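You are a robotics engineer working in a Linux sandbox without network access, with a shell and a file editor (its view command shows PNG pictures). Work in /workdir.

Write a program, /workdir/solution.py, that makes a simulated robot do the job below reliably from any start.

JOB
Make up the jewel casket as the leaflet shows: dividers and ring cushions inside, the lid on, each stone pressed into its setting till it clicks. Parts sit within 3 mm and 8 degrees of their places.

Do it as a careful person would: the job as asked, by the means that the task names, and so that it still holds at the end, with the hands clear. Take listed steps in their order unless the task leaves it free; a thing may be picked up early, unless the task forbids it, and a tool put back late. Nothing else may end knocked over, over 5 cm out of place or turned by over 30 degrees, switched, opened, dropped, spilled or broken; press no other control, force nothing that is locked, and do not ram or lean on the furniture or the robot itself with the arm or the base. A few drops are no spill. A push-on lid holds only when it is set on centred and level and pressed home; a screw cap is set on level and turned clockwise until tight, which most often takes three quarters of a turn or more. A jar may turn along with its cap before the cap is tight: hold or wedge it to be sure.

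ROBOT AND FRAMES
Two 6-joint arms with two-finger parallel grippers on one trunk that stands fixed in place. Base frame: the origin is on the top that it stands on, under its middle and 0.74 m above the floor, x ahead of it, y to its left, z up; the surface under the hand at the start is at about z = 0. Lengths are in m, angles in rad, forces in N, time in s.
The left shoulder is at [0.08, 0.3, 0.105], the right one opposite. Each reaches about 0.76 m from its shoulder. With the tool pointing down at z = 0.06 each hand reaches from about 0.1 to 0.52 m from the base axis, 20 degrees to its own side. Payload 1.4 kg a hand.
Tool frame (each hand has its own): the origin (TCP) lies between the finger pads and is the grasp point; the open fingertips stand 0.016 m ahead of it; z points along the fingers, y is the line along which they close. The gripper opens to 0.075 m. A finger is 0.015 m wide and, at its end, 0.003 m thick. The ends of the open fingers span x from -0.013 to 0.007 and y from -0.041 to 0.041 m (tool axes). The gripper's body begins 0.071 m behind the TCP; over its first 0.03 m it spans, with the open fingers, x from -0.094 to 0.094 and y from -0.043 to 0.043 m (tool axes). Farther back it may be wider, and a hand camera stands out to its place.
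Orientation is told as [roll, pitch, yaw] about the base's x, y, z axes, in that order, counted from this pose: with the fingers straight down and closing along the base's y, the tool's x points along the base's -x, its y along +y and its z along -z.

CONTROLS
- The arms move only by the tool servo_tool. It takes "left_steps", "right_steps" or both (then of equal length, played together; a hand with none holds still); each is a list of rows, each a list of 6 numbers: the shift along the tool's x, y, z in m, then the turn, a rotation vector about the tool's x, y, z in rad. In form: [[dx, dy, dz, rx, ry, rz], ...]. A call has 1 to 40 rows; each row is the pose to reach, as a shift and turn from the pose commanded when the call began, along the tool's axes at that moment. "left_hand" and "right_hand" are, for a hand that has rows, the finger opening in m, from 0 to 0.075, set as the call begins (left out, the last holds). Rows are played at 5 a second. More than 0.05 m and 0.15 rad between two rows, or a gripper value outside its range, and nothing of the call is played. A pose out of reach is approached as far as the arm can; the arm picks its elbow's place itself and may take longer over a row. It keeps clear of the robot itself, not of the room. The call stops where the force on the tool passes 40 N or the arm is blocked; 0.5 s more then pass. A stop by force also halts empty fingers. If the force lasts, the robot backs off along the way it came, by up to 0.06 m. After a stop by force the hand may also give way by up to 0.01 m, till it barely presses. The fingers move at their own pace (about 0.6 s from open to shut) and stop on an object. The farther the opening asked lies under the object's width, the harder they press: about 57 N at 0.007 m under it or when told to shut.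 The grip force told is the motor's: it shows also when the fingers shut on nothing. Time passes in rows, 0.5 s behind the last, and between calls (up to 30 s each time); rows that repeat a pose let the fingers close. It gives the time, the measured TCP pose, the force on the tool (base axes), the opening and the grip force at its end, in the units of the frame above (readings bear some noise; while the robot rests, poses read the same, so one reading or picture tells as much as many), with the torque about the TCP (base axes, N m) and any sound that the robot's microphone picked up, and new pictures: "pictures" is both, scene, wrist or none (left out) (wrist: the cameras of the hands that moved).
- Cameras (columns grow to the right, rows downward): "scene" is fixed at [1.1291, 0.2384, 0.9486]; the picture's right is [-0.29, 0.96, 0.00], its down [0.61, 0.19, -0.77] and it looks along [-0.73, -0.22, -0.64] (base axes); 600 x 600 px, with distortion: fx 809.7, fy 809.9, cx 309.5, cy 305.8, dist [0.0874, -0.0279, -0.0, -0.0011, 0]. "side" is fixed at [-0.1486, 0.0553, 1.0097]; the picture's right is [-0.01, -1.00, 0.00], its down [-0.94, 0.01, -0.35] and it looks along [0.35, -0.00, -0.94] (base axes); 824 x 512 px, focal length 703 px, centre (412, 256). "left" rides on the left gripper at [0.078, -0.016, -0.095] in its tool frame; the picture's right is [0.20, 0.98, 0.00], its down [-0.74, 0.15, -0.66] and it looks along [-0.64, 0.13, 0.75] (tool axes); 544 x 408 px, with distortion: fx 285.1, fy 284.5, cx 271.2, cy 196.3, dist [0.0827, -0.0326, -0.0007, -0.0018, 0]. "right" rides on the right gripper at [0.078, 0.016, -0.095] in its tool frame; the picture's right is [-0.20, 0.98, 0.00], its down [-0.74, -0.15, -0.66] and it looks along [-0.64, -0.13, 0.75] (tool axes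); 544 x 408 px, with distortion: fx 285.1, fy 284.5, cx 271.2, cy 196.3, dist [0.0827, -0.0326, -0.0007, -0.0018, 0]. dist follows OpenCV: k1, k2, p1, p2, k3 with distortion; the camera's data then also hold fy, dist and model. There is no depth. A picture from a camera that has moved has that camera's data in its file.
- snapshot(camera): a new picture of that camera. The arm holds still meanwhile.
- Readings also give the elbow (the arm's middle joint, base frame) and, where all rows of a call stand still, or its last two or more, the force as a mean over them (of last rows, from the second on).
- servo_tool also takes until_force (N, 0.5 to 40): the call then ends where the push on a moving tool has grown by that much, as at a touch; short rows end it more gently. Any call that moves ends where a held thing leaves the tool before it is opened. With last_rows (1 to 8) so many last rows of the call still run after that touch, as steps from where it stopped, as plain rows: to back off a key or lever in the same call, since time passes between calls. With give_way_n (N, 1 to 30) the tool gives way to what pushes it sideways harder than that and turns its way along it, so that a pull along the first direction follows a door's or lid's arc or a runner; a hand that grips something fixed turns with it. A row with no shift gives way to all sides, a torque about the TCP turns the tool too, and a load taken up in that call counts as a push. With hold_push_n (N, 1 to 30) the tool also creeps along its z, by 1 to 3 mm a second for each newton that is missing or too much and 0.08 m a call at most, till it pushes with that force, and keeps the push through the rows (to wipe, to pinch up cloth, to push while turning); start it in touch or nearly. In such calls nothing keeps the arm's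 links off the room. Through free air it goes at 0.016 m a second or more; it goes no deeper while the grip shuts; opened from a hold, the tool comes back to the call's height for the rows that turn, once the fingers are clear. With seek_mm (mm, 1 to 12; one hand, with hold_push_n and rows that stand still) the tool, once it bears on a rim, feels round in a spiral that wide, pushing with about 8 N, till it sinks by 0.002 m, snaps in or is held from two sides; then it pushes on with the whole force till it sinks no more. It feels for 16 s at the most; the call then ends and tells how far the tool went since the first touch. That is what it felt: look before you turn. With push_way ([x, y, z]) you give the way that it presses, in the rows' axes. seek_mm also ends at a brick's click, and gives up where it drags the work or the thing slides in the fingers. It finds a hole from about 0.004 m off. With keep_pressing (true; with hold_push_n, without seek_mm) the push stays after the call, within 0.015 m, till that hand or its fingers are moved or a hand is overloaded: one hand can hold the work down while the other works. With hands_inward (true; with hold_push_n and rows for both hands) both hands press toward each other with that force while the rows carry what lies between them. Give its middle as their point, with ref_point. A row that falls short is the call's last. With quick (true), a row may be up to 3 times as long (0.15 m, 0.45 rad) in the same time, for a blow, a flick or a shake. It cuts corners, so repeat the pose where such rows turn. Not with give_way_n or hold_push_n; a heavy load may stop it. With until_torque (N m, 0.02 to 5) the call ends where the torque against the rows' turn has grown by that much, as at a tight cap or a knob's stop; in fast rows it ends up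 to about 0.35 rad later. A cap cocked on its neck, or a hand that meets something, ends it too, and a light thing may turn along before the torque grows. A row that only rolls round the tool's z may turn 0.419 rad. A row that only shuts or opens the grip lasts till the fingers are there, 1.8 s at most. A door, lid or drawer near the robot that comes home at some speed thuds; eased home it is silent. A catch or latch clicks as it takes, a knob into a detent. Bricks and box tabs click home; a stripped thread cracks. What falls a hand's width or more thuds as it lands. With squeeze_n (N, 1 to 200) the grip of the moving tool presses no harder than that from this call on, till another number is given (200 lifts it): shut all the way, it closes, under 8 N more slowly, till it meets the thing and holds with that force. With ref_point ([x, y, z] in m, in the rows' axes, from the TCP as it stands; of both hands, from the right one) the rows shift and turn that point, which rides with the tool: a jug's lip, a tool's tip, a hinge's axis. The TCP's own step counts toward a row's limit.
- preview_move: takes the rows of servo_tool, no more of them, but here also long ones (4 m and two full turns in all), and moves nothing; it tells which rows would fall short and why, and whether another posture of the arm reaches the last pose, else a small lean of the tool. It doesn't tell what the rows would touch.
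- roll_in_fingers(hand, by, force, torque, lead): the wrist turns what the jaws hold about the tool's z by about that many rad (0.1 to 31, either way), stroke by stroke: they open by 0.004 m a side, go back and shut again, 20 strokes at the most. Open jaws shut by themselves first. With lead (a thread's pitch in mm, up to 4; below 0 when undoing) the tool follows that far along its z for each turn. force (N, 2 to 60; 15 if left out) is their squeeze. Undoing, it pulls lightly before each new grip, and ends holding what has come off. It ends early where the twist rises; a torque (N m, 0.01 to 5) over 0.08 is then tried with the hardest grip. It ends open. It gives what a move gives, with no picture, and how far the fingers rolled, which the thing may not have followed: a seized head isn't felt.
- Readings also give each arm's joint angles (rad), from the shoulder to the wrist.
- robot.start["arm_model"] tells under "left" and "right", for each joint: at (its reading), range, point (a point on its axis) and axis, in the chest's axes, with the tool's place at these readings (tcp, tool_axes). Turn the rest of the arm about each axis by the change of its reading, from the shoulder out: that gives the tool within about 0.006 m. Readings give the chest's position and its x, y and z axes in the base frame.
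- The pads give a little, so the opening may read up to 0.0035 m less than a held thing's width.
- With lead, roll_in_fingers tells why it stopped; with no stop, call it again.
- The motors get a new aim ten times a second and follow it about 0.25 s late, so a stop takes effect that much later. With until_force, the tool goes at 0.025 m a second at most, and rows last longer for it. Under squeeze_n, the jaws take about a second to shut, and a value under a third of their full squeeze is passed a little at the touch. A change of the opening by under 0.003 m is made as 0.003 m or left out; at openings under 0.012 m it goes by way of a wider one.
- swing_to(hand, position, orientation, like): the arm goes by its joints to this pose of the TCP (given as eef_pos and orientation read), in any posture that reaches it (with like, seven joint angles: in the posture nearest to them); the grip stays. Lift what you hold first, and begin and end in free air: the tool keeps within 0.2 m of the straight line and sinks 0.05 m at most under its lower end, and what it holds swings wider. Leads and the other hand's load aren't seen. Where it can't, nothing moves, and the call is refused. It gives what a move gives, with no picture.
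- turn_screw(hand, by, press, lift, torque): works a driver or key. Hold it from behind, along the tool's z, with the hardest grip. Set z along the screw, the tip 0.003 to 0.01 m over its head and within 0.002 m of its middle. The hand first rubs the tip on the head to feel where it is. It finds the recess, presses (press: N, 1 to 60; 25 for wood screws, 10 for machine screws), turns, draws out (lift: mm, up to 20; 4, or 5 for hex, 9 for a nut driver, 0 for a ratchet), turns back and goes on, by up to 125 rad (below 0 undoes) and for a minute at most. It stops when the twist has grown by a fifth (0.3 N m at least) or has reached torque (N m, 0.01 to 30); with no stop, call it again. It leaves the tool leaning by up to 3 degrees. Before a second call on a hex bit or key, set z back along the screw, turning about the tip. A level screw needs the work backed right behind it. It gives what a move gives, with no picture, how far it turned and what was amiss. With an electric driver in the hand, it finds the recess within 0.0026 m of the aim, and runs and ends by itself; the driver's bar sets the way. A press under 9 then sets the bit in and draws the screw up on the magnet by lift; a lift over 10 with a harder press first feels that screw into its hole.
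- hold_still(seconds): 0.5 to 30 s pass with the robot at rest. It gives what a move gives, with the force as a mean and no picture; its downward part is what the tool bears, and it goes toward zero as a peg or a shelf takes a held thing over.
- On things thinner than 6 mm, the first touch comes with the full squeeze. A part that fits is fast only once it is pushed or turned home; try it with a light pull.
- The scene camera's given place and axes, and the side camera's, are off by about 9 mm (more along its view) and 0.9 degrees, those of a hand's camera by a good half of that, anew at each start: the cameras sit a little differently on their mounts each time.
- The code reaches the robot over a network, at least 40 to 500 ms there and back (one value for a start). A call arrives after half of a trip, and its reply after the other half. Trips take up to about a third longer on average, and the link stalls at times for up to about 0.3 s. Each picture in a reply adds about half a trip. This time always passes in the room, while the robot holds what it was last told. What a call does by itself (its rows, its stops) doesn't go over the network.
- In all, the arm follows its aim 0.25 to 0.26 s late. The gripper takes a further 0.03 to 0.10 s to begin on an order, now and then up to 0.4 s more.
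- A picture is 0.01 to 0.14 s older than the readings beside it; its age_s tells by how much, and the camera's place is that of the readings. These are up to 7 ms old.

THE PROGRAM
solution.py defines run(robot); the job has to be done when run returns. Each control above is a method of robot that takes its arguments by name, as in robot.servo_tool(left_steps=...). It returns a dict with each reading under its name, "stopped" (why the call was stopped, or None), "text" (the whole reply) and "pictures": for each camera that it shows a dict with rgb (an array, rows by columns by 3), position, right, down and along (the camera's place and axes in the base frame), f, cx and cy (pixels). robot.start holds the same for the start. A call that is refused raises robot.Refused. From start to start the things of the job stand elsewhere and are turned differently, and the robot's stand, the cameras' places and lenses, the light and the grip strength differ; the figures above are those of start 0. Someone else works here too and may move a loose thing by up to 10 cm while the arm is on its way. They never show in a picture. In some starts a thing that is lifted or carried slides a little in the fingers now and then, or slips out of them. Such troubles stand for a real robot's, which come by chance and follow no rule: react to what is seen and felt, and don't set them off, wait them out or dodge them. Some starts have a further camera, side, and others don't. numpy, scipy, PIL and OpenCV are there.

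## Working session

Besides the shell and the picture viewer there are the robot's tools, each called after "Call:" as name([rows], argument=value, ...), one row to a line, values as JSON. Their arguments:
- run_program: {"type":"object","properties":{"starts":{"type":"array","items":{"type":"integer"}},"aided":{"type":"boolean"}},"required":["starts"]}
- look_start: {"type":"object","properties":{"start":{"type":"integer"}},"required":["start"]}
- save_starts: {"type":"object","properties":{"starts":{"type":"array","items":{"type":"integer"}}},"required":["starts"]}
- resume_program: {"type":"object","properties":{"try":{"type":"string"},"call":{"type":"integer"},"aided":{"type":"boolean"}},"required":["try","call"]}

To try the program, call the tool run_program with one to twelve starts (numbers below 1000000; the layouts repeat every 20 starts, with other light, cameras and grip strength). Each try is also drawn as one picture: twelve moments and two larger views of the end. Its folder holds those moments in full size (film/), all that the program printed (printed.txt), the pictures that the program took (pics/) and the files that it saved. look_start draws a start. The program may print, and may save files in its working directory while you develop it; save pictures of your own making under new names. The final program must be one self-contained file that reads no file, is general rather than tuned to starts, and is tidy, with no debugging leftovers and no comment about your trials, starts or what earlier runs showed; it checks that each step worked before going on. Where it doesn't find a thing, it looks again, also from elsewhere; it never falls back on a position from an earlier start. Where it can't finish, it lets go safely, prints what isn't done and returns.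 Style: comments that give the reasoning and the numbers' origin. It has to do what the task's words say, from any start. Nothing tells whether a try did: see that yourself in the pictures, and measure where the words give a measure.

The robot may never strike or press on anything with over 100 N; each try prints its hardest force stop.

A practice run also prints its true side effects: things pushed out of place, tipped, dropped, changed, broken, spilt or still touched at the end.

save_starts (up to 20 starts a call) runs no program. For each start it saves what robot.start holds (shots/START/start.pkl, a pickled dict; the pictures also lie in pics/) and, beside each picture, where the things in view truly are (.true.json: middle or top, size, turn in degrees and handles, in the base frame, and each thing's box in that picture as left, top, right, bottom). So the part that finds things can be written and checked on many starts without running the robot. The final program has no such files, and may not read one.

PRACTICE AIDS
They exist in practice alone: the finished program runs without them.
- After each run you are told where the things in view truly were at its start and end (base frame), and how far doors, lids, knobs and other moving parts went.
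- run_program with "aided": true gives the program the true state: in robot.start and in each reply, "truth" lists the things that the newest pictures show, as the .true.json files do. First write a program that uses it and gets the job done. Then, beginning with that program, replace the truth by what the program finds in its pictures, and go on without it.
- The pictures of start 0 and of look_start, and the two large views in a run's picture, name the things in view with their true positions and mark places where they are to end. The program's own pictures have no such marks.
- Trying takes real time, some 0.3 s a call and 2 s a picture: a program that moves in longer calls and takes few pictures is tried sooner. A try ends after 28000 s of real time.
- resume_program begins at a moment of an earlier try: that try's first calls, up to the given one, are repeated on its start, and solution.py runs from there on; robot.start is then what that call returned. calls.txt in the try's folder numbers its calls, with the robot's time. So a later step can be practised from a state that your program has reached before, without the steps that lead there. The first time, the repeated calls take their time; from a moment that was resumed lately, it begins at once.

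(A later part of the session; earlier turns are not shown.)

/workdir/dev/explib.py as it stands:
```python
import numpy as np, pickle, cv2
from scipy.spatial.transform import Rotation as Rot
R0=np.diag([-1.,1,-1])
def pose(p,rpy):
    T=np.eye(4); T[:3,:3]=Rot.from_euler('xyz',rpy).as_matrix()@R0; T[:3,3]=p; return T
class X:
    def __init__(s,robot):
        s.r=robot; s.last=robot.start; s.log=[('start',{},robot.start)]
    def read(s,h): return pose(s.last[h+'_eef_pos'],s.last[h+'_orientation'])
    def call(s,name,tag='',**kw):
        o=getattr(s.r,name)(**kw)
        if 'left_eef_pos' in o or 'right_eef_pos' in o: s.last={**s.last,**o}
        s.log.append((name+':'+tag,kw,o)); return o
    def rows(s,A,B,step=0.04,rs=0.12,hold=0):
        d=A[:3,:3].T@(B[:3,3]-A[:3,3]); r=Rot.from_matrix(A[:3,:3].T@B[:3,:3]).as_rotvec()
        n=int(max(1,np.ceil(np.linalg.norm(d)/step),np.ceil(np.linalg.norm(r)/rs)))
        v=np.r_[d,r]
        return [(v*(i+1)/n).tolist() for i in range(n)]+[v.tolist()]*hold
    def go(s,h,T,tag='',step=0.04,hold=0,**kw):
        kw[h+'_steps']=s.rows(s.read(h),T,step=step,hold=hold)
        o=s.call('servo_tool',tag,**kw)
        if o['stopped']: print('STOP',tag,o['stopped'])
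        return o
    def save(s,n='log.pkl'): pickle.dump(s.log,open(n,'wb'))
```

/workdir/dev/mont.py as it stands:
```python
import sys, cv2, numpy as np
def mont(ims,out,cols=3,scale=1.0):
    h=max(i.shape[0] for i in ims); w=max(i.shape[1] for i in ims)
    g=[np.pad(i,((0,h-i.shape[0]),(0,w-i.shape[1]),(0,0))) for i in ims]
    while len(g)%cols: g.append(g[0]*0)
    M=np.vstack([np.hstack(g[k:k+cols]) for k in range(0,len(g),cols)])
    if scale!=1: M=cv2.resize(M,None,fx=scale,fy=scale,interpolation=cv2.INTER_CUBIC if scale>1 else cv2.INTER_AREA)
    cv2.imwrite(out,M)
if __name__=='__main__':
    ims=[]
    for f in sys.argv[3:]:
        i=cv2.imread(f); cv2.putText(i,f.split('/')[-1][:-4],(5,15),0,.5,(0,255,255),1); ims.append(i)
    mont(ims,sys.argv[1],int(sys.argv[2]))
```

View /workdir/tmp/m.png

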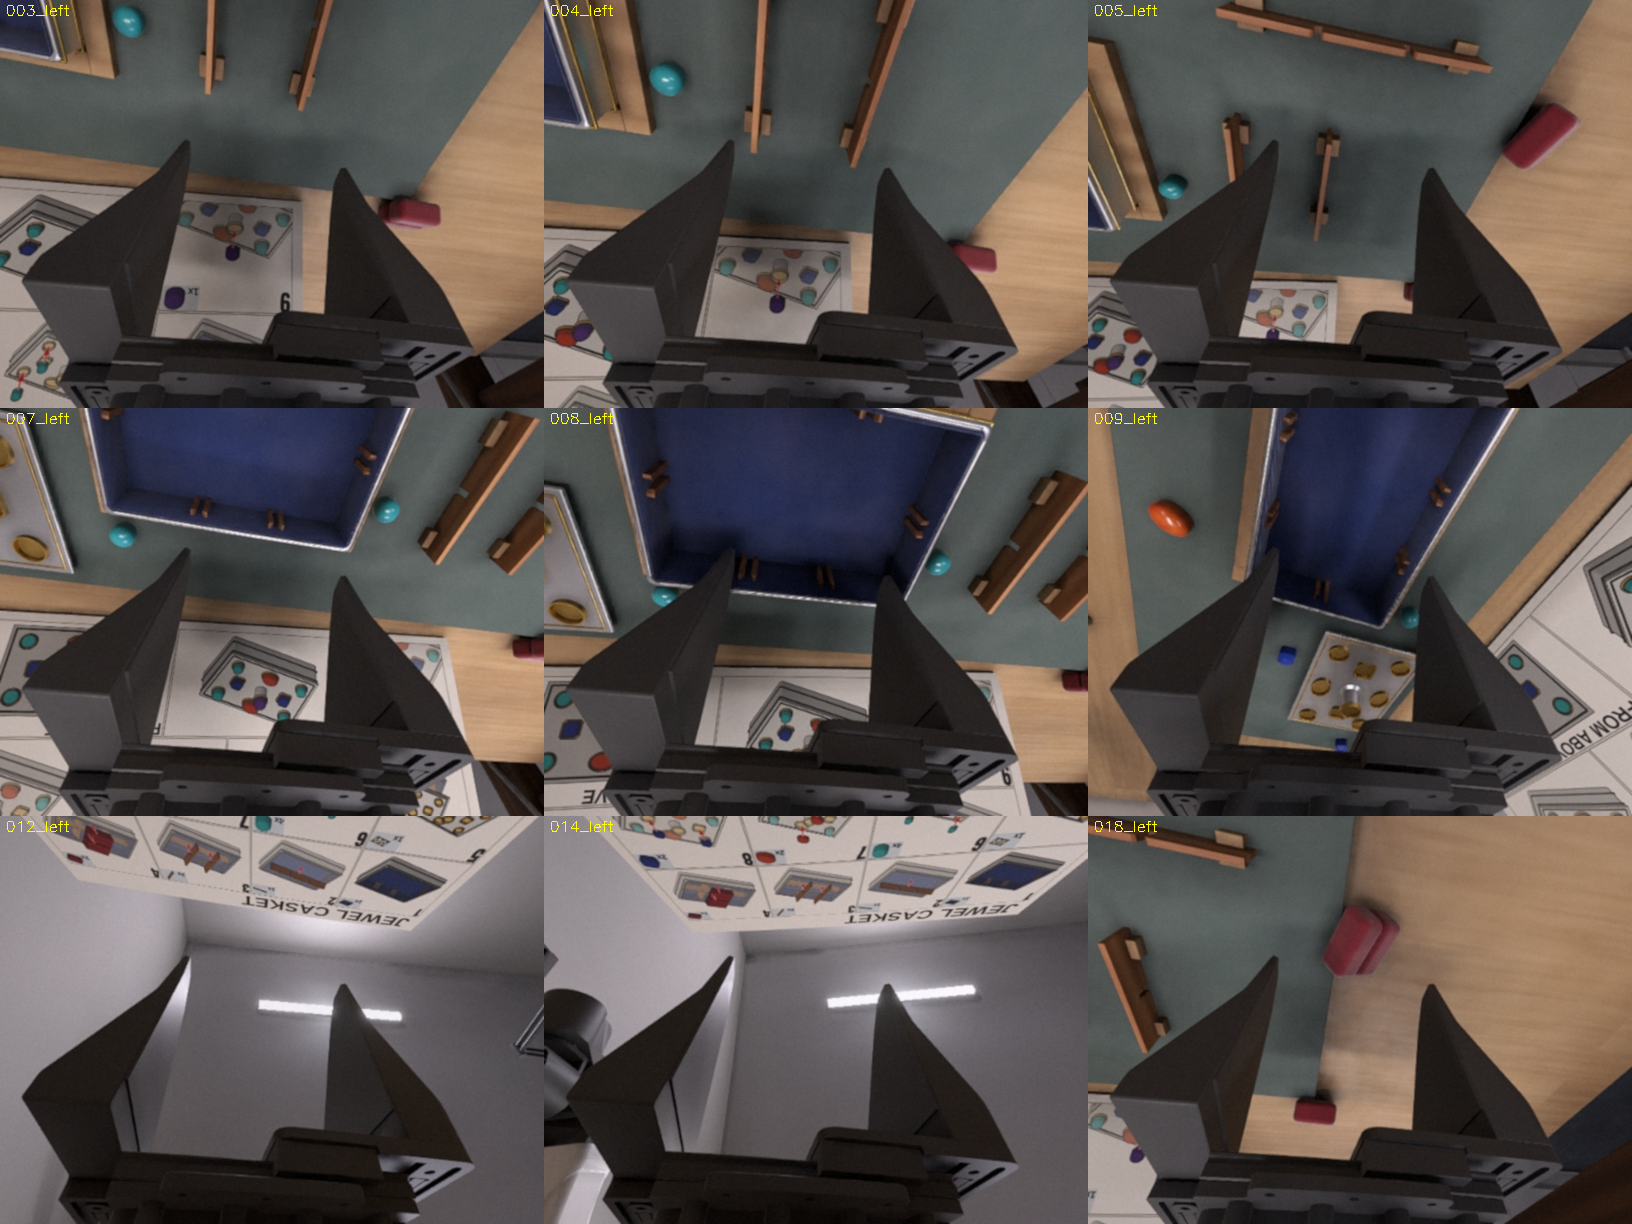

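View /workdir/tmp/m2.png

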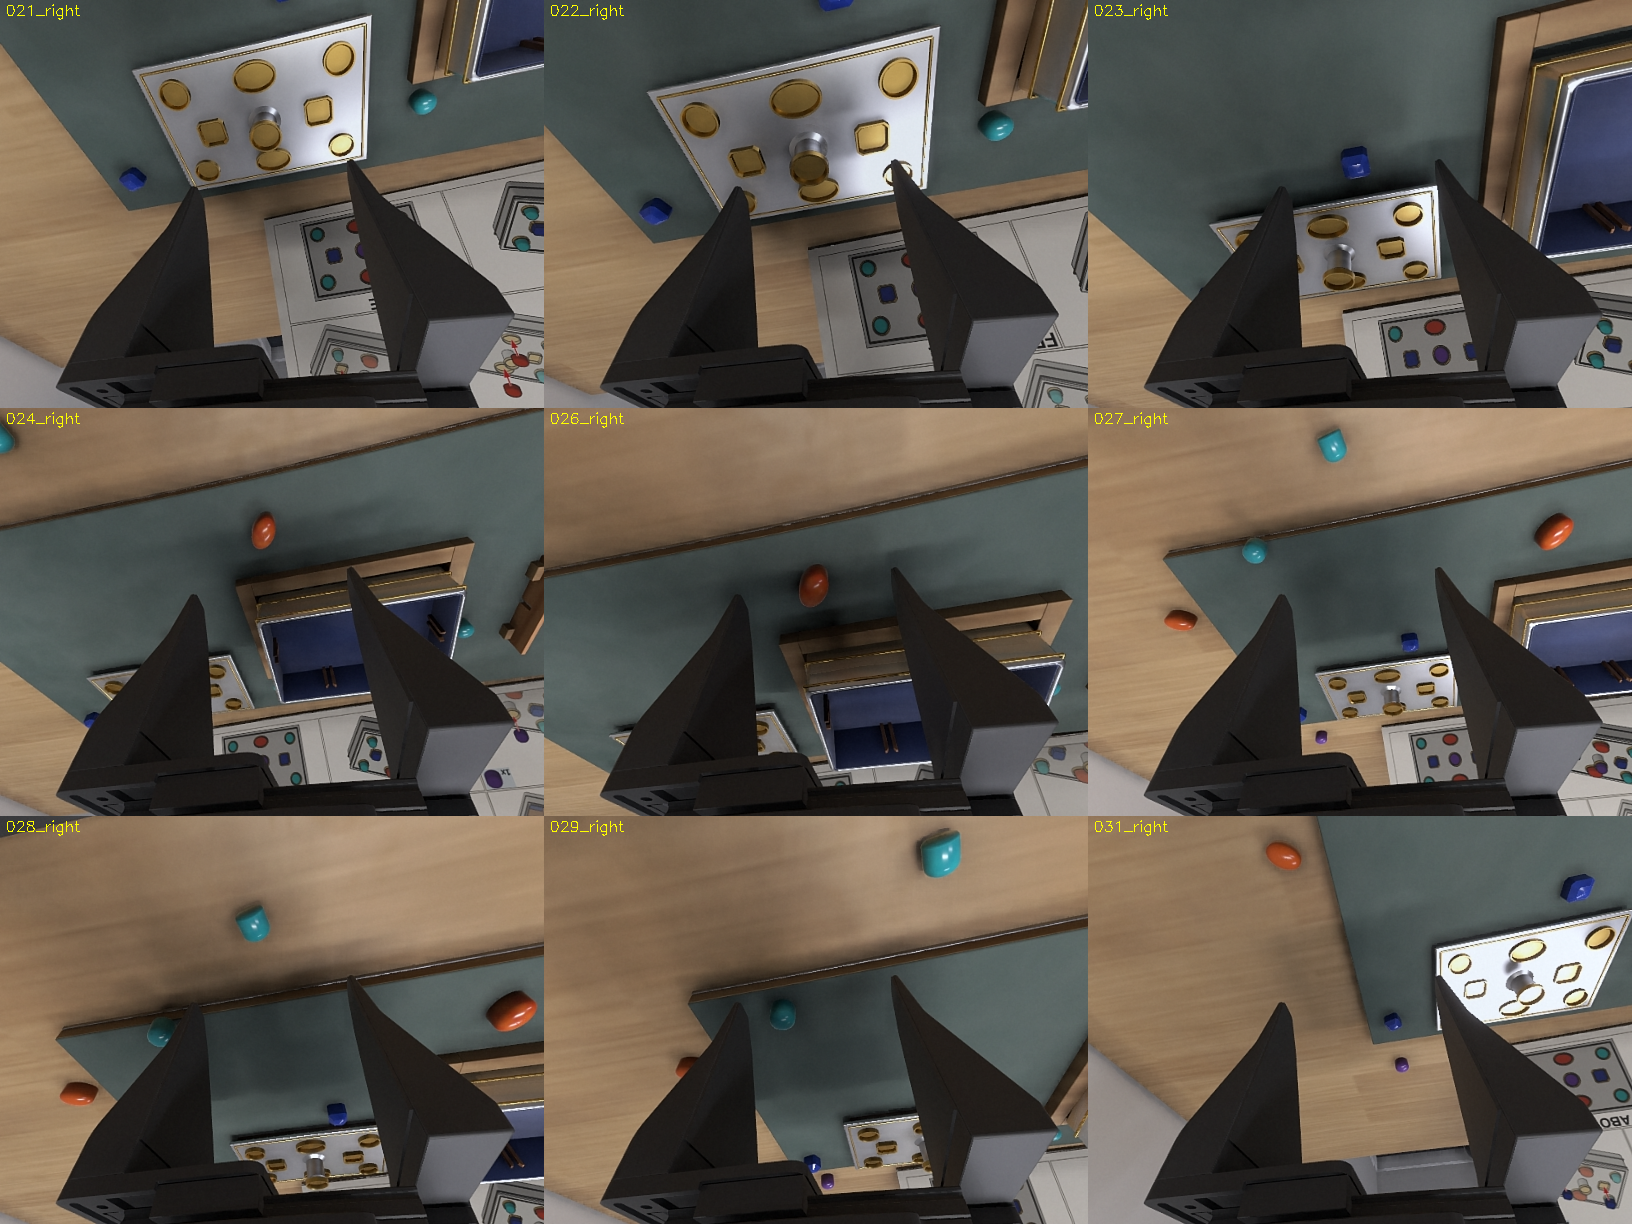

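```bash
cd /workdir; cat > dev/e1.py <<'E'
def run(robot):
    x=X(robot)
    # start 0: leaflet at .511,.033
    for p,r in [([0.33,0.28,0.2],[0,-.4,0]),([0.40,0.17,0.30],[0,-.5,0]),([0.46,0.16,0.30],[0,-.5,0]),([0.46,0.08,0.30],[0,-.5,0]),([0.47,0.0,0.30],[0,-.5,0]),([0.47,-0.1,0.30],[0,-.5,0]),([0.44,-0.1,0.22],[0,-.5,0]),([0.44,0.0,0.22],[0,-.5,0]),([0.44,0.15,0.22],[0,-.5,0]),([0.40,0.03,0.14],[0,-.5,0]),([0.3,0.3,0.2],[0,-.3,0])]:
        o=x.go('left',pose(p,r),pictures='wrist'); print(p,r,o['left_eef_pos'],o['left_orientation'],o['left_ft_force'],o['left_joint angles'],o['time_s'])
    x.save()
E
cat dev/explib.py dev/e1.py > solution.py
```

```text
(no output)
```

Call:
run_program(starts=[0], aided=true)

```text
start 0: the program ran to its end; ended at 17 s after 11 calls; force stops 0; side effects: none; picture: runs/003_start0/film.png
truly, at the start (base frame, m): long divider middle [0.18, 0.202, 0.023], turned -90.0 degrees; short divider middle [0.275, 0.137, 0.023], turned 0.0 degrees; short divider middle [0.275, 0.192, 0.023], turned 0.0 degrees; ring cushion middle [0.319, 0.34, 0.01], turned 5.0 degrees; ring cushion middle [0.373, 0.263, 0.022], turned 162.0 degrees; casket lid middle [0.317, -0.148, 0.027], turned 165.0 degrees; round turquoise stone middle [0.171, -0.193, 0.019], turned -165.0 degrees; round turquoise stone middle [0.12, 0.004, 0.007], turned -2.0 degrees; round turquoise stone middle [0.334, 0.015, 0.019], turned -134.0 degrees; round turquoise stone middle [0.39, -0.327, 0.007], turned 124.0 degrees; oval carnelian stone middle [0.116, -0.094, 0.007], turned 39.0 degrees; oval carnelian stone middle [0.164, -0.317, 0.007], turned 158.0 degrees; square lapis stone middle [0.252, -0.278, 0.019], turned -131.0 degrees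; square lapis stone middle [0.357, -0.276, 0.019], turned -128.0 degrees; round amethyst stone middle [0.431, -0.275, 0.008], turned -115.0 degrees; casket leaflet middle [0.511, 0.033, 0.133], turned -90.0 degrees
truly, at the end (base frame, m): long divider middle [0.18, 0.202, 0.023], turned -90.0 degrees; short divider middle [0.275, 0.137, 0.023], turned 0.0 degrees; short divider middle [0.275, 0.192, 0.023], turned 0.0 degrees; ring cushion middle [0.319, 0.34, 0.01], turned 5.0 degrees; ring cushion middle [0.373, 0.263, 0.022], turned 162.0 degrees; casket lid middle [0.317, -0.148, 0.027], turned 165.0 degrees; round turquoise stone middle [0.171, -0.193, 0.019], turned -165.0 degrees; round turquoise stone middle [0.12, 0.004, 0.007], turned -2.0 degrees; round turquoise stone middle [0.334, 0.015, 0.019], turned -134.0 degrees; round turquoise stone middle [0.39, -0.327, 0.007], turned 124.0 degrees; oval carnelian stone middle [0.116, -0.094, 0.007], turned 39.0 degrees; oval carnelian stone middle [0.164, -0.317, 0.007], turned 158.0 degrees; square lapis stone middle [0.252, -0.278, 0.019], turned -131.0 degrees; square lapis stone middle [0.357, -0.276, 0.019], turned -128.0 degrees; round amethyst stone middle [0.431, -0.275, 0.008], turned -115.0 degrees; casket body middle [0.265, 0.002, 0.029], turned -90.0 degrees
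[0.33, 0.28, 0.2] [0, -0.4, 0] [0.3304, 0.2806, 0.2002] [0.0, -0.403, 0.001] [1.6, 0.0, 1.7] [0.079, -0.168, 0.0, 1.684, 1.223, 1.602, 0.073] 1.7
[0.4, 0.17, 0.3] [0, -0.5, 0] [0.3866, 0.1882, 0.2829] [-0.003, -0.483, 0.0] [-2.5, 1.3, -4.2] [0.368, 0.216, 0.0, 0.935, 1.532, 1.737, 0.328] 3.6
[0.46, 0.16, 0.3] [0, -0.5, 0] [0.3946, 0.1852, 0.2828] [-0.003, -0.489, -0.002] [-1.1, 0.3, -1.4] [0.368, 0.25, 0.0, 0.895, 1.536, 1.737, 0.328] 4.8
[0.46, 0.08, 0.3] [0, -0.5, 0] [0.4003, 0.1769, 0.2824] [-0.004, -0.496, -0.003] [-0.4, -0.6, 0.9] [0.387, 0.281, 0.0, 0.857, 1.538, 1.747, 0.342] 5.9
[0.47, 0.0, 0.3] [0, -0.5, 0] [0.4028, 0.1687, 0.2818] [-0.012, -0.505, -0.004] [-2.9, 2.7, -3.3] [0.407, 0.291, 0.0, 0.85, 1.525, 1.751, 0.356] 7.0
[0.47, -0.1, 0.3] [0, -0.5, 0] [0.4056, 0.1594, 0.2809] [-0.012, -0.506, -0.002] [2.9, -0.7, 2.0] [0.429, 0.323, 0.0, 0.812, 1.536, 1.761, 0.377] 8.3
[0.44, -0.1, 0.22] [0, -0.5, 0] [0.4109, 0.1148, 0.2666] [-0.007, -0.506, 0.0] [-0.2, 0.6, -1.5] [0.538, 0.419, 0.0, 0.737, 1.538, 1.815, 0.48] 9.6
[0.44, 0.0, 0.22] [0, -0.5, 0] [0.4218, 0.0695, 0.2455] [-0.005, -0.504, -0.003] [-0.5, 0.9, -0.5] [0.621, 0.571, 0.0, 0.592, 1.555, 1.852, 0.557] 10.9
[0.44, 0.15, 0.22] [0, -0.5, 0] [0.4441, 0.147, 0.2207] [-0.007, -0.515, 0.009] [1.4, -0.6, 1.6] [0.421, 0.333, 0.0, 1.077, 1.251, 1.772, 0.379] 12.4
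[0.4, 0.03, 0.14] [0, -0.5, 0] [0.3961, 0.0283, 0.1436] [-0.001, -0.501, 0.0] [-0.7, 1.7, -1.9] [0.744, 0.398, 0.0, 1.29, 1.068, 1.901, 0.677] 14.1
[0.3, 0.3, 0.2] [0, -0.3, 0] [0.3042, 0.3037, 0.1963] [0.009, -0.291, -0.002] [0.0, -0.1, -0.9] [-0.009, -0.168, 0.0, 1.681, 1.335, 1.576, -0.01] 16.6
```

```bash
cd /workdir/runs/003_start0/pics; ls *left.png; python3 - <<'E'
import cv2,glob,sys
sys.path.insert(0,'/workdir/dev')
from mont import mont
f=sorted(glob.glob('*left.png'))
ims=[cv2.imread(x)[:260][::-1,::-1] for x in [f[3],f[7],f[8],f[10]]]
s=cv2.imread('/workdir/shots/11/pics/000_scene.png')[0:260,60:604]
ims.append(s); ims.append(cv2.imread('/workdir/shots/1/pics/000_scene.png')[40:300,:544])
mont(ims,'/workdir/tmp/m.png',2,1.5)
E
```

```text
000_left.png
001_left.png
002_left.png
003_left.png
004_left.png
006_left.png
007_left.png
008_left.png
009_left.png
010_left.png
012_left.png
013_left.png
```

View /workdir/tmp/m.png

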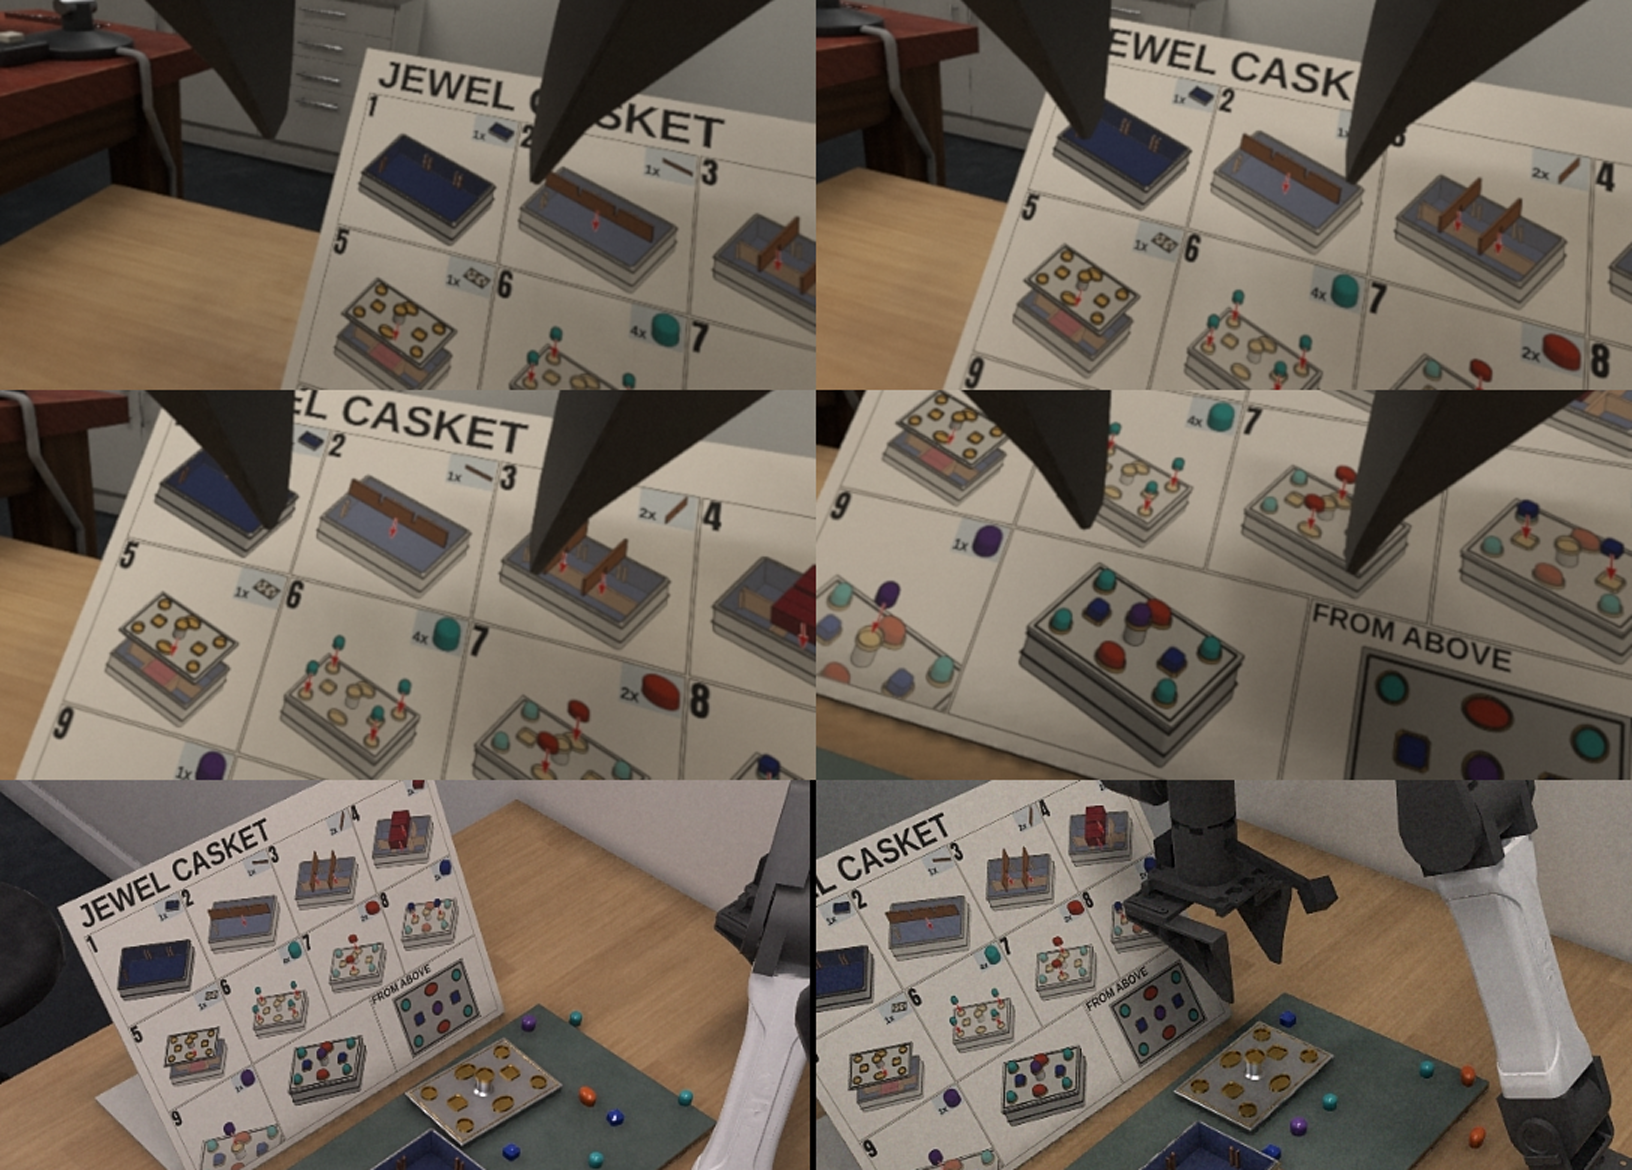

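```bash
cd /workdir; cat > dev/kin0.py <<'E'
import numpy as np, pickle
from scipy.spatial.transform import Rotation as Rot
R0=np.diag([-1.,1,-1])
def pose(p,rpy):
    T=np.eye(4); T[:3,:3]=Rot.from_euler('xyz',rpy).as_matrix()@R0; T[:3,3]=p; return T
IDX=[0,1,3,4,5,6]
def fk(m,q):
    T=np.eye(4)
    for k in IDX:
        a=np.array(m['axis'][k],float);a/=np.linalg.norm(a);p=np.array(m['point'][k])+[0,0,.105]
        E=np.eye(4);E[:3,:3]=Rot.from_rotvec(a*(q[k]-m['at'][k])).as_matrix();E[:3,3]=p-E[:3,:3]@p
        T=T@E
    M=np.eye(4);M[:3,:3]=np.array(m['tool_axes']).T;M[:3,3]=np.array(m['tcp'])+[0,0,.105]
    return T@M
if __name__=='__main__':
    L=pickle.load(open('runs/002_start2/log.pkl','rb'))
    am=L[0][2]['arm_model']
    for h in ['left','right']:
        m=am[h]
        # zero pose
        T=np.eye(4);q=[0,0,0,np.pi/2,0,np.pi/2,0]
        for k in IDX:
            a=np.array(m['axis'][k],float);p=np.array(m['point'][k])+[0,0,.105]
            print(k,np.round(T[:3,:3]@a,3),np.round(T[:3,:3]@p+T[:3,3],4))
            E=np.eye(4);E[:3,:3]=Rot.from_rotvec(a*(q[k]-m['at'][k])).as_matrix();E[:3,3]=p-E[:3,:3]@p
            T=T@E
        print(fk(m,q).round(4))
    for n,kw,o in L:
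        for h in ['left','right']:
            if h+'_steps' in kw:
                T=fk(am[h],o[h+'_joint angles']);P=pose(o[h+'_eef_pos'],o[h+'_orientation'])
                c=o['pictures'][h];C=np.eye(4);C[:3,:3]=np.c_[c['right'],c['down'],c['along']];C[:3,3]=c['position']
                K=np.linalg.inv(P)@C
                print(h,((T-P)[:3,3]*1000).round(1),np.degrees(Rot.from_matrix(T[:3,:3]@P[:3,:3].T).as_rotvec()).round(2),(K[:3,3]*1000).round(1),np.degrees(Rot.from_matrix(K[:3,:3]).as_rotvec()).round(2))
E
python3 dev/kin0.py | awk 'NR<=22 || NR%3==0'
```

```text
0 [ 0.  0. -1.] [0.06   0.3    0.0641]
1 [-0.  1.  0.] [0.08   0.2999 0.105 ]
3 [-0.  1.  0.] [0.08   0.2999 0.369 ]
4 [-0.  1. -0.] [0.3249 0.3    0.4291]
5 [-0. -0.  1.] [0.3989 0.3001 0.4686]
6 [-1. -0. -0.] [0.4342 0.3    0.4291]
[[ 0.000e+00 -2.000e-04  1.000e+00  5.652e-01]
 [ 0.000e+00  1.000e+00  1.000e-04  3.000e-01]
 [-1.000e+00 -0.000e+00  0.000e+00  3.852e-01]
 [ 0.000e+00  0.000e+00  0.000e+00  1.000e+00]]
0 [0. 0. 1.] [ 0.06   -0.3     0.0641]
1 [0. 1. 0.] [ 0.08   -0.2999  0.105 ]
3 [0. 1. 0.] [ 0.08  -0.3    0.369]
4 [0. 1. 0.] [ 0.325 -0.3    0.429]
5 [ 0.  0. -1.] [ 0.399  -0.3     0.4685]
6 [ 1. -0.  0.] [ 0.4342 -0.3001  0.429 ]
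[[ 0.000e+00  1.000e-04  1.000e+00  5.653e-01]
 [ 1.000e-04  1.000e+00 -1.000e-04 -3.000e-01]
 [-1.000e+00  1.000e-04  1.000e-04  3.850e-01]
 [ 0.000e+00  0.000e+00  0.000e+00  1.000e+00]]
left [ 0.4 -0.3  0.1] [-0.08 -0.02  0.06] [ 77.9 -16.7 -94.8] [-34.38 -27.97  74.64]
left [0.1 0.2 0.4] [-0.02 -0.    0.06] [ 77.8 -16.8 -94.5] [-34.34 -27.93  74.64]
left [ 0.1 -0.1  0.1] [-0.03 -0.11  0.06] [ 78.1 -16.7 -94.4] [-34.45 -27.98  74.63]
left [-0.  -0.3 -0.2] [-0.05 -0.01  0.06] [ 77.2 -16.6 -94.8] [-34.45 -27.94  74.66]
left [0.5 0.4 0.2] [-0.09  0.05  0.12] [ 77.9 -16.8 -95.3] [-34.39 -27.94  74.71]
left [ 0.  -0.1  0.3] [ 0.01 -0.02 -0.11] [ 78.1 -16.7 -94.6] [-34.41 -28.    74.73]
right [ 0.1 -0.1 -0.4] [ 0.    0.03 -0.01] [ 78.2  17.  -95.2] [-29.59 -36.26  96.77]
right [-0.2  0.3  0.4] [ 0.08 -0.06 -0.01] [ 78.5  16.7 -95.2] [-29.59 -36.26  96.76]
right [0.1 0.1 0.2] [-0.06 -0.09 -0.01] [ 78.   17.  -95.5] [-29.55 -36.33  96.8 ]
```

```bash
cd /workdir; cat >> dev/explib.py <<'E'
IDX=[0,1,3,4,5,6]
class Kin:
    def __init__(s,m):
        s.a=np.array(m['axis'],float)[IDX]; s.a/=np.linalg.norm(s.a,axis=1)[:,None]
        s.p=np.array(m['point'])[IDX]+[0,0,.105]; s.q0=np.array(m['at'])[IDX]; s.rng=np.array(m['range'])[IDX]
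        s.M=np.eye(4); s.M[:3,:3]=Rot.from_matrix(np.array(m['tool_axes']).T).as_matrix(); s.M[:3,3]=np.array(m['tcp'])+[0,0,.105]
    def fk(s,q,jac=False):
        T=np.eye(4);A=[];P=[]
        for k in range(6):
            A.append(T[:3,:3]@s.a[k]);P.append(T[:3,:3]@s.p[k]+T[:3,3])
            E=np.eye(4);E[:3,:3]=cv2.Rodrigues(s.a[k]*(q[k]-s.q0[k]))[0];E[:3,3]=s.p[k]-E[:3,:3]@s.p[k];T=T@E
        T=T@s.M
        if not jac: return T
        A=np.array(A);P=np.array(P)
        return T,np.r_[np.cross(A,T[:3,3]-P).T,A.T]
    def ik(s,T,q=None):
        if q is None:
            d=T[:3,3]-s.p[0]; q=np.array([np.arctan2(d[1],d[0])*np.sign(s.a[0][2]),.4,1.4,1.3,1.57,0])
        q=q.copy()
        for i in range(60):
            F,J=s.fk(q,True); e=np.r_[T[:3,3]-F[:3,3],Rot.from_matrix(T[:3,:3]@F[:3,:3].T).as_rotvec()]
            if np.abs(e).max()<1e-5: break
            d=np.linalg.solve(J.T@J+1e-5*np.eye(6),J.T@e); q+=d*min(1,.4/np.abs(d).max())
        ok=np.abs(e).max()<1e-4 and (q>s.rng[:,0]+.02).all() and (q<s.rng[:,1]-.02).all()
        return q,ok
def truth(o,name): return [t for t in (o['truth']['things'] if isinstance(o['truth'],dict) else o['truth']) if name in t['name']]
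E
cat > dev/e1.py <<'E'
def run(robot):
    x=X(robot); rng=np.random.default_rng(1)
    print(type(robot.start['truth']))
    c=np.array(truth(robot.start,'long')[0]['centre'])+[.085,-.2,0]
    for h,sg in (('left',1),('right',-1)):
        K=Kin(robot.start['arm_model'][h]); home=x.read(h)
        x.go(h,pose([.27,sg*.28,.15],[0,-.1,0]))
        n=0
        while n<26:
            p=c+[rng.uniform(-.09,.05),sg*rng.uniform(-.04,.17),0]; p[2]=rng.uniform(.085,.17)
            az=np.arctan2(p[1]-sg*.3,p[0]-.06)
            T=pose(p,[rng.normal(0,.12),rng.normal(-.05,.15),az+rng.uniform(-1.3,1.3)])
            if not K.ik(T)[1] or p[1]*sg<-.1: continue
            n+=1
            o=x.go(h,T,tag='rand',pictures='wrist')
        x.go(h,pose(c+[.02,sg*.03,.08],[0,0,-sg*.5]),tag='base',pictures='wrist')
        for ax in (0,1,2):
            for d in [1]*4+[-1]*8:
                row=[0]*6; row[ax]=d*.001
                o=x.call('servo_tool','step',**{h+'_steps':[row]},pictures='wrist' if h=='right' else 'none')
                print(h,ax,d,o[h+'_eef_pos'],o[h+'_joint angles'],o[h+'_ft_force'])
        if h=='right':
            for g in (.06,.045,.03,.014,.003,0,.075):
                o=x.call('servo_tool','gap',right_steps=[[0]*6]*4,right_hand=g,pictures='wrist'); print(g,o['right_finger_gap'],o['right_gripper_force'])
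            for p in ([.42,-.1,.2],[.45,-.16,.24],[.45,-.13,.26]):
                x.go(h,pose(p,[0,-.6,0]),tag='leaf',pictures='wrist')
        x.go(h,pose([.25,sg*.36,.15],[0,-.1,0]))
    x.save()
E
cat dev/explib.py dev/e1.py > solution.py
```

```text
(no output)
```

Call:
run_program(starts=[0], aided=true)

```text
start 0: the program ran to its end; ended at 234 s after 140 calls; force stops 0; side effects: none; picture: runs/004_start0/film.png
truly, at the start (base frame, m): long divider middle [0.18, 0.202, 0.023], turned -90.0 degrees; short divider middle [0.275, 0.137, 0.023], turned 0.0 degrees; short divider middle [0.275, 0.192, 0.023], turned 0.0 degrees; ring cushion middle [0.319, 0.34, 0.01], turned 5.0 degrees; ring cushion middle [0.373, 0.263, 0.022], turned 162.0 degrees; casket lid middle [0.317, -0.148, 0.027], turned 165.0 degrees; round turquoise stone middle [0.171, -0.193, 0.019], turned -165.0 degrees; round turquoise stone middle [0.12, 0.004, 0.007], turned -2.0 degrees; round turquoise stone middle [0.334, 0.015, 0.019], turned -134.0 degrees; round turquoise stone middle [0.39, -0.327, 0.007], turned 124.0 degrees; oval carnelian stone middle [0.116, -0.094, 0.007], turned 39.0 degrees; oval carnelian stone middle [0.164, -0.317, 0.007], turned 158.0 degrees; square lapis stone middle [0.252, -0.278, 0.019], turned -131.0 degrees; square lapis stone middle [0.357, -0.276, 0.019], turned -128.0 degrees; round amethyst stone middle [0.431, -0.275, 0.008], turned -115.0 degrees; casket leaflet middle [0.511, 0.033, 0.133], turned -90.0 degrees
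truly, at the end (base frame, m): long divider middle [0.18, 0.202, 0.023], turned -90.0 degrees; short divider middle [0.275, 0.137, 0.023], turned 0.0 degrees; short divider middle [0.275, 0.192, 0.023], turned 0.0 degrees; ring cushion middle [0.319, 0.34, 0.01], turned 5.0 degrees; ring cushion middle [0.373, 0.263, 0.022], turned 162.0 degrees; casket lid middle [0.317, -0.148, 0.027], turned 165.0 degrees; round turquoise stone middle [0.171, -0.193, 0.019], turned -165.0 degrees; round turquoise stone middle [0.12, 0.004, 0.007], turned -2.0 degrees; round turquoise stone middle [0.334, 0.015, 0.019], turned -134.0 degrees; round turquoise stone middle [0.39, -0.327, 0.007], turned 124.0 degrees; oval carnelian stone middle [0.116, -0.094, 0.007], turned 39.0 degrees; oval carnelian stone middle [0.164, -0.317, 0.007], turned 158.0 degrees; square lapis stone middle [0.252, -0.278, 0.019], turned -131.0 degrees; square lapis stone middle [0.357, -0.276, 0.019], turned -128.0 degrees; round amethyst stone middle [0.431, -0.275, 0.008], turned -115.0 degrees; casket body middle [0.265, 0.002, 0.029], turned -90.0 degrees
042] [0.843, 0.49, 0.0, 1.293, 1.36, 1.578, 0.347] [-0.4, -0.2, -0.2]
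right 1 1 [0.2857, -0.0255, 0.1041] [0.843, 0.492, 0.0, 1.292, 1.361, 1.578, 0.349] [-0.7, -0.6, -0.4]
right 1 1 [0.2857, -0.0246, 0.1039] [0.845, 0.496, 0.0, 1.286, 1.361, 1.578, 0.351] [-0.8, -1.5, -0.7]
right 1 1 [0.2857, -0.0246, 0.1039] [0.845, 0.496, 0.0, 1.286, 1.361, 1.578, 0.351] [0.0, -0.4, 0.0]
right 1 -1 [0.2864, -0.0252, 0.1038] [0.843, 0.496, 0.0, 1.288, 1.36, 1.578, 0.349] [1.6, 3.0, 0.8]
right 1 -1 [0.2861, -0.0251, 0.1036] [0.843, 0.496, 0.0, 1.288, 1.361, 1.578, 0.351] [-0.4, 0.1, 0.4]
right 1 -1 [0.2866, -0.0257, 0.1034] [0.841, 0.496, 0.0, 1.29, 1.361, 1.578, 0.349] [0.8, 0.8, -0.2]
right 1 -1 [0.2867, -0.026, 0.1032] [0.841, 0.496, 0.0, 1.288, 1.361, 1.578, 0.347] [0.3, 0.1, -0.1]
right 1 -1 [0.2865, -0.027, 0.1029] [0.84, 0.496, 0.0, 1.293, 1.361, 1.578, 0.346] [-0.7, -0.1, 0.0]
right 1 -1 [0.2869, -0.0273, 0.1029] [0.838, 0.496, 0.0, 1.293, 1.361, 1.578, 0.346] [0.5, -0.2, -0.9]
right 1 -1 [0.2875, -0.029, 0.1028] [0.834, 0.496, 0.0, 1.295, 1.361, 1.578, 0.34] [-0.1, 0.0, 0.3]
right 1 -1 [0.2884, -0.0295, 0.1026] [0.833, 0.496, 0.0, 1.295, 1.361, 1.578, 0.339] [0.6, 1.9, 0.5]
right 2 1 [0.2881, -0.0296, 0.1012] [0.833, 0.496, 0.0, 1.302, 1.358, 1.578, 0.339] [0.0, -0.6, 0.6]
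right 2 1 [0.2881, -0.0298, 0.0998] [0.833, 0.496, 0.0, 1.307, 1.351, 1.578, 0.337] [-1.1, -0.5, -0.2]
right 2 1 [0.2879, -0.0301, 0.0987] [0.833, 0.494, 0.0, 1.312, 1.347, 1.578, 0.337] [0.7, 0.7, 0.7]
right 2 1 [0.2886, -0.0295, 0.0982] [0.831, 0.494, 0.0, 1.312, 1.344, 1.578, 0.337] [1.2, 0.6, 0.8]
right 2 -1 [0.2888, -0.0298, 0.0983] [0.831, 0.494, 0.0, 1.312, 1.344, 1.578, 0.337] [0.2, 0.9, -0.1]
right 2 -1 [0.2884, -0.03, 0.0985] [0.831, 0.494, 0.0, 1.311, 1.347, 1.578, 0.337] [-0.1, 0.8, -0.5]
right 2 -1 [0.2887, -0.0301, 0.0998] [0.829, 0.49, 0.0, 1.312, 1.346, 1.578, 0.335] [1.9, 2.9, 0.6]
right 2 -1 [0.2883, -0.0303, 0.1001] [0.831, 0.49, 0.0, 1.311, 1.347, 1.578, 0.335] [-0.1, 0.2, 0.3]
right 2 -1 [0.2889, -0.0299, 0.1021] [0.831, 0.49, 0.0, 1.302, 1.353, 1.578, 0.335] [-1.3, 0.8, -0.2]
right 2 -1 [0.2888, -0.03, 0.1034] [0.831, 0.49, 0.0, 1.299, 1.358, 1.578, 0.335] [-0.5, 0.5, 0.3]
right 2 -1 [0.2885, -0.0297, 0.1041] [0.831, 0.49, 0.0, 1.295, 1.361, 1.578, 0.335] [1.8, 2.7, 0.6]
right 2 -1 [0.2886, -0.0301, 0.1046] [0.831, 0.49, 0.0, 1.293, 1.365, 1.578, 0.335] [0.1, -0.2, 0.0]
0.06 0.06 0.1
0.045 0.045 0.0
0.03 0.03 0.0
0.014 0.0139 0.0
0.003 0.004 0.0
0 0.0 43.8
0.075 0.075 0.0
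```

```bash
cd /workdir; head -38 runs/004_start0/printed.txt | cut -c1-100 | awk 'NR<=26'; python3 - <<'E'
import cv2,pickle,sys
sys.path.insert(0,'/workdir/dev')
from mont import mont
L=pickle.load(open('runs/004_start0/log.pkl','rb'))
ims=[o['pictures']['right']['rgb'][:260][::-1,::-1,::-1] for n,k,o in L if n.endswith('leaf')][1:]
ims+=[o['pictures']['right']['rgb'][:260,:,::-1] for n,k,o in L if n.endswith('gap')][3:6:2]
mont(ims,'/workdir/tmp/m.png',2,1.4)
E
```

```text
<class 'list'>
left 0 1 [0.2848, 0.0319, 0.1028] [0.829, 0.463, 0.0, 1.342, 1.333, 1.566, 0.34] [-0.5, 1.3, -0.4]
left 0 1 [0.2848, 0.032, 0.1028] [0.829, 0.461, 0.0, 1.344, 1.333, 1.566, 0.34] [0.1, 0.0, -0.6]
left 0 1 [0.2835, 0.0331, 0.1016] [0.829, 0.461, 0.0, 1.349, 1.332, 1.566, 0.34] [0.7, -0.7, 0.0]
left 0 1 [0.2822, 0.0343, 0.1012] [0.829, 0.456, 0.0, 1.358, 1.332, 1.566, 0.34] [1.3, -0.8, 0.1]
left 0 -1 [0.2819, 0.034, 0.1011] [0.831, 0.456, 0.0, 1.358, 1.332, 1.566, 0.34] [0.6, 0.6, -1.0]
left 0 -1 [0.2833, 0.0342, 0.1019] [0.827, 0.457, 0.0, 1.353, 1.333, 1.566, 0.34] [-2.1, 2.3, -1.2]
left 0 -1 [0.2837, 0.0324, 0.1025] [0.829, 0.459, 0.0, 1.347, 1.333, 1.566, 0.34] [-0.9, 1.1, -0.7]
left 0 -1 [0.2847, 0.0316, 0.1034] [0.829, 0.464, 0.0, 1.335, 1.339, 1.566, 0.34] [-0.6, 0.8, 0.0]
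left 0 -1 [0.2858, 0.0314, 0.104] [0.827, 0.468, 0.0, 1.328, 1.342, 1.566, 0.337] [-1.4, 0.9, 0.0]
left 0 -1 [0.2865, 0.0305, 0.1035] [0.829, 0.473, 0.0, 1.323, 1.342, 1.566, 0.337] [-0.6, 0.4, -0.9]
left 0 -1 [0.2874, 0.0303, 0.1041] [0.827, 0.476, 0.0, 1.316, 1.346, 1.566, 0.335] [0.3, 0.5, 1.1]
left 0 -1 [0.2879, 0.0302, 0.1041] [0.826, 0.478, 0.0, 1.312, 1.347, 1.566, 0.335] [-1.0, 0.3, -0.2]
left 1 1 [0.289, 0.031, 0.1041] [0.822, 0.478, 0.0, 1.312, 1.347, 1.566, 0.332] [-0.4, 0.4, -0.2]
left 1 1 [0.2893, 0.0314, 0.1041] [0.822, 0.478, 0.0, 1.312, 1.347, 1.566, 0.33] [-0.3, -0.5, 0.3]
left 1 1 [0.2898, 0.0319, 0.1043] [0.82, 0.478, 0.0, 1.312, 1.347, 1.566, 0.328] [1.8, -2.6, 0.8]
left 1 1 [0.2904, 0.0331, 0.1034] [0.817, 0.478, 0.0, 1.316, 1.347, 1.566, 0.325] [-0.2, -0.9, 0.4]
left 1 -1 [0.2904, 0.0332, 0.1034] [0.817, 0.478, 0.0, 1.316, 1.347, 1.566, 0.325] [0.3, 0.3, 0.4]
left 1 -1 [0.2897, 0.0329, 0.1037] [0.819, 0.478, 0.0, 1.316, 1.347, 1.566, 0.325] [-0.2, -0.1, -0.2
left 1 -1 [0.2896, 0.0325, 0.1035] [0.82, 0.478, 0.0, 1.316, 1.347, 1.566, 0.325] [0.1, 0.0, 0.6]
left 1 -1 [0.2893, 0.032, 0.1035] [0.82, 0.478, 0.0, 1.314, 1.347, 1.566, 0.326] [-1.2, 0.4, -0.3]
left 1 -1 [0.2883, 0.0308, 0.1034] [0.826, 0.48, 0.0, 1.314, 1.347, 1.566, 0.33] [0.0, 1.5, 0.4]
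left 1 -1 [0.2885, 0.0292, 0.1039] [0.827, 0.483, 0.0, 1.304, 1.351, 1.566, 0.332] [0.3, 1.6, -0.9]
left 1 -1 [0.2879, 0.0284, 0.1042] [0.829, 0.483, 0.0, 1.306, 1.349, 1.566, 0.335] [1.0, -2.5, 0.3]
left 1 -1 [0.2872, 0.0279, 0.1039] [0.833, 0.483, 0.0, 1.306, 1.351, 1.566, 0.339] [-1.0, 1.4, -0.2]
left 2 1 [0.2873, 0.0279, 0.1034] [0.833, 0.483, 0.0, 1.307, 1.347, 1.566, 0.337] [0.4, -0.2, 0.6]
```

View /workdir/tmp/m.png

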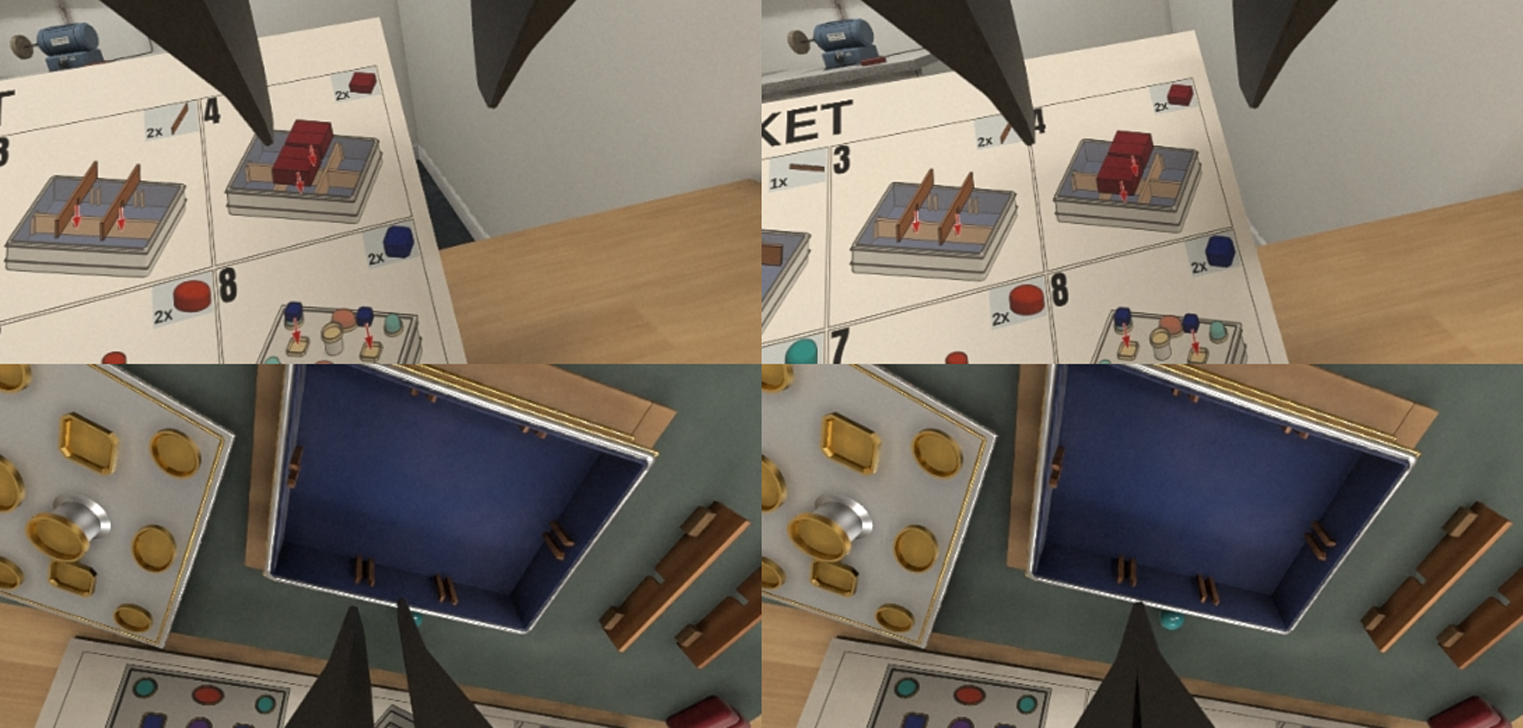

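```bash
cd /workdir; python3 - <<'E'
import cv2,pickle,sys
sys.path.insert(0,'/workdir/dev')
from mont import mont
L=pickle.load(open('runs/004_start0/log.pkl','rb'))
a=[o['pictures']['right']['rgb'][:260][::-1,::-1,::-1] for n,k,o in L if n.endswith('leaf')][1]
b=[o['pictures']['right']['rgb'][:260,:,::-1] for n,k,o in L if n.endswith('gap')][3]
r=lambda i,s:cv2.resize(i,None,fx=s,fy=s,interpolation=cv2.INTER_CUBIC)
g=lambda i:(255*(i/255.)**.65).astype('uint8')
mont([r(g(a[70:170,155:285]),5),r(g(b[100:200,230:360]),5),r(g(b[20:120,30:160]),5),r(g(b[20:120,360:490]),5)],'/workdir/tmp/m.png',2)
E
```

```text
(no output)
```

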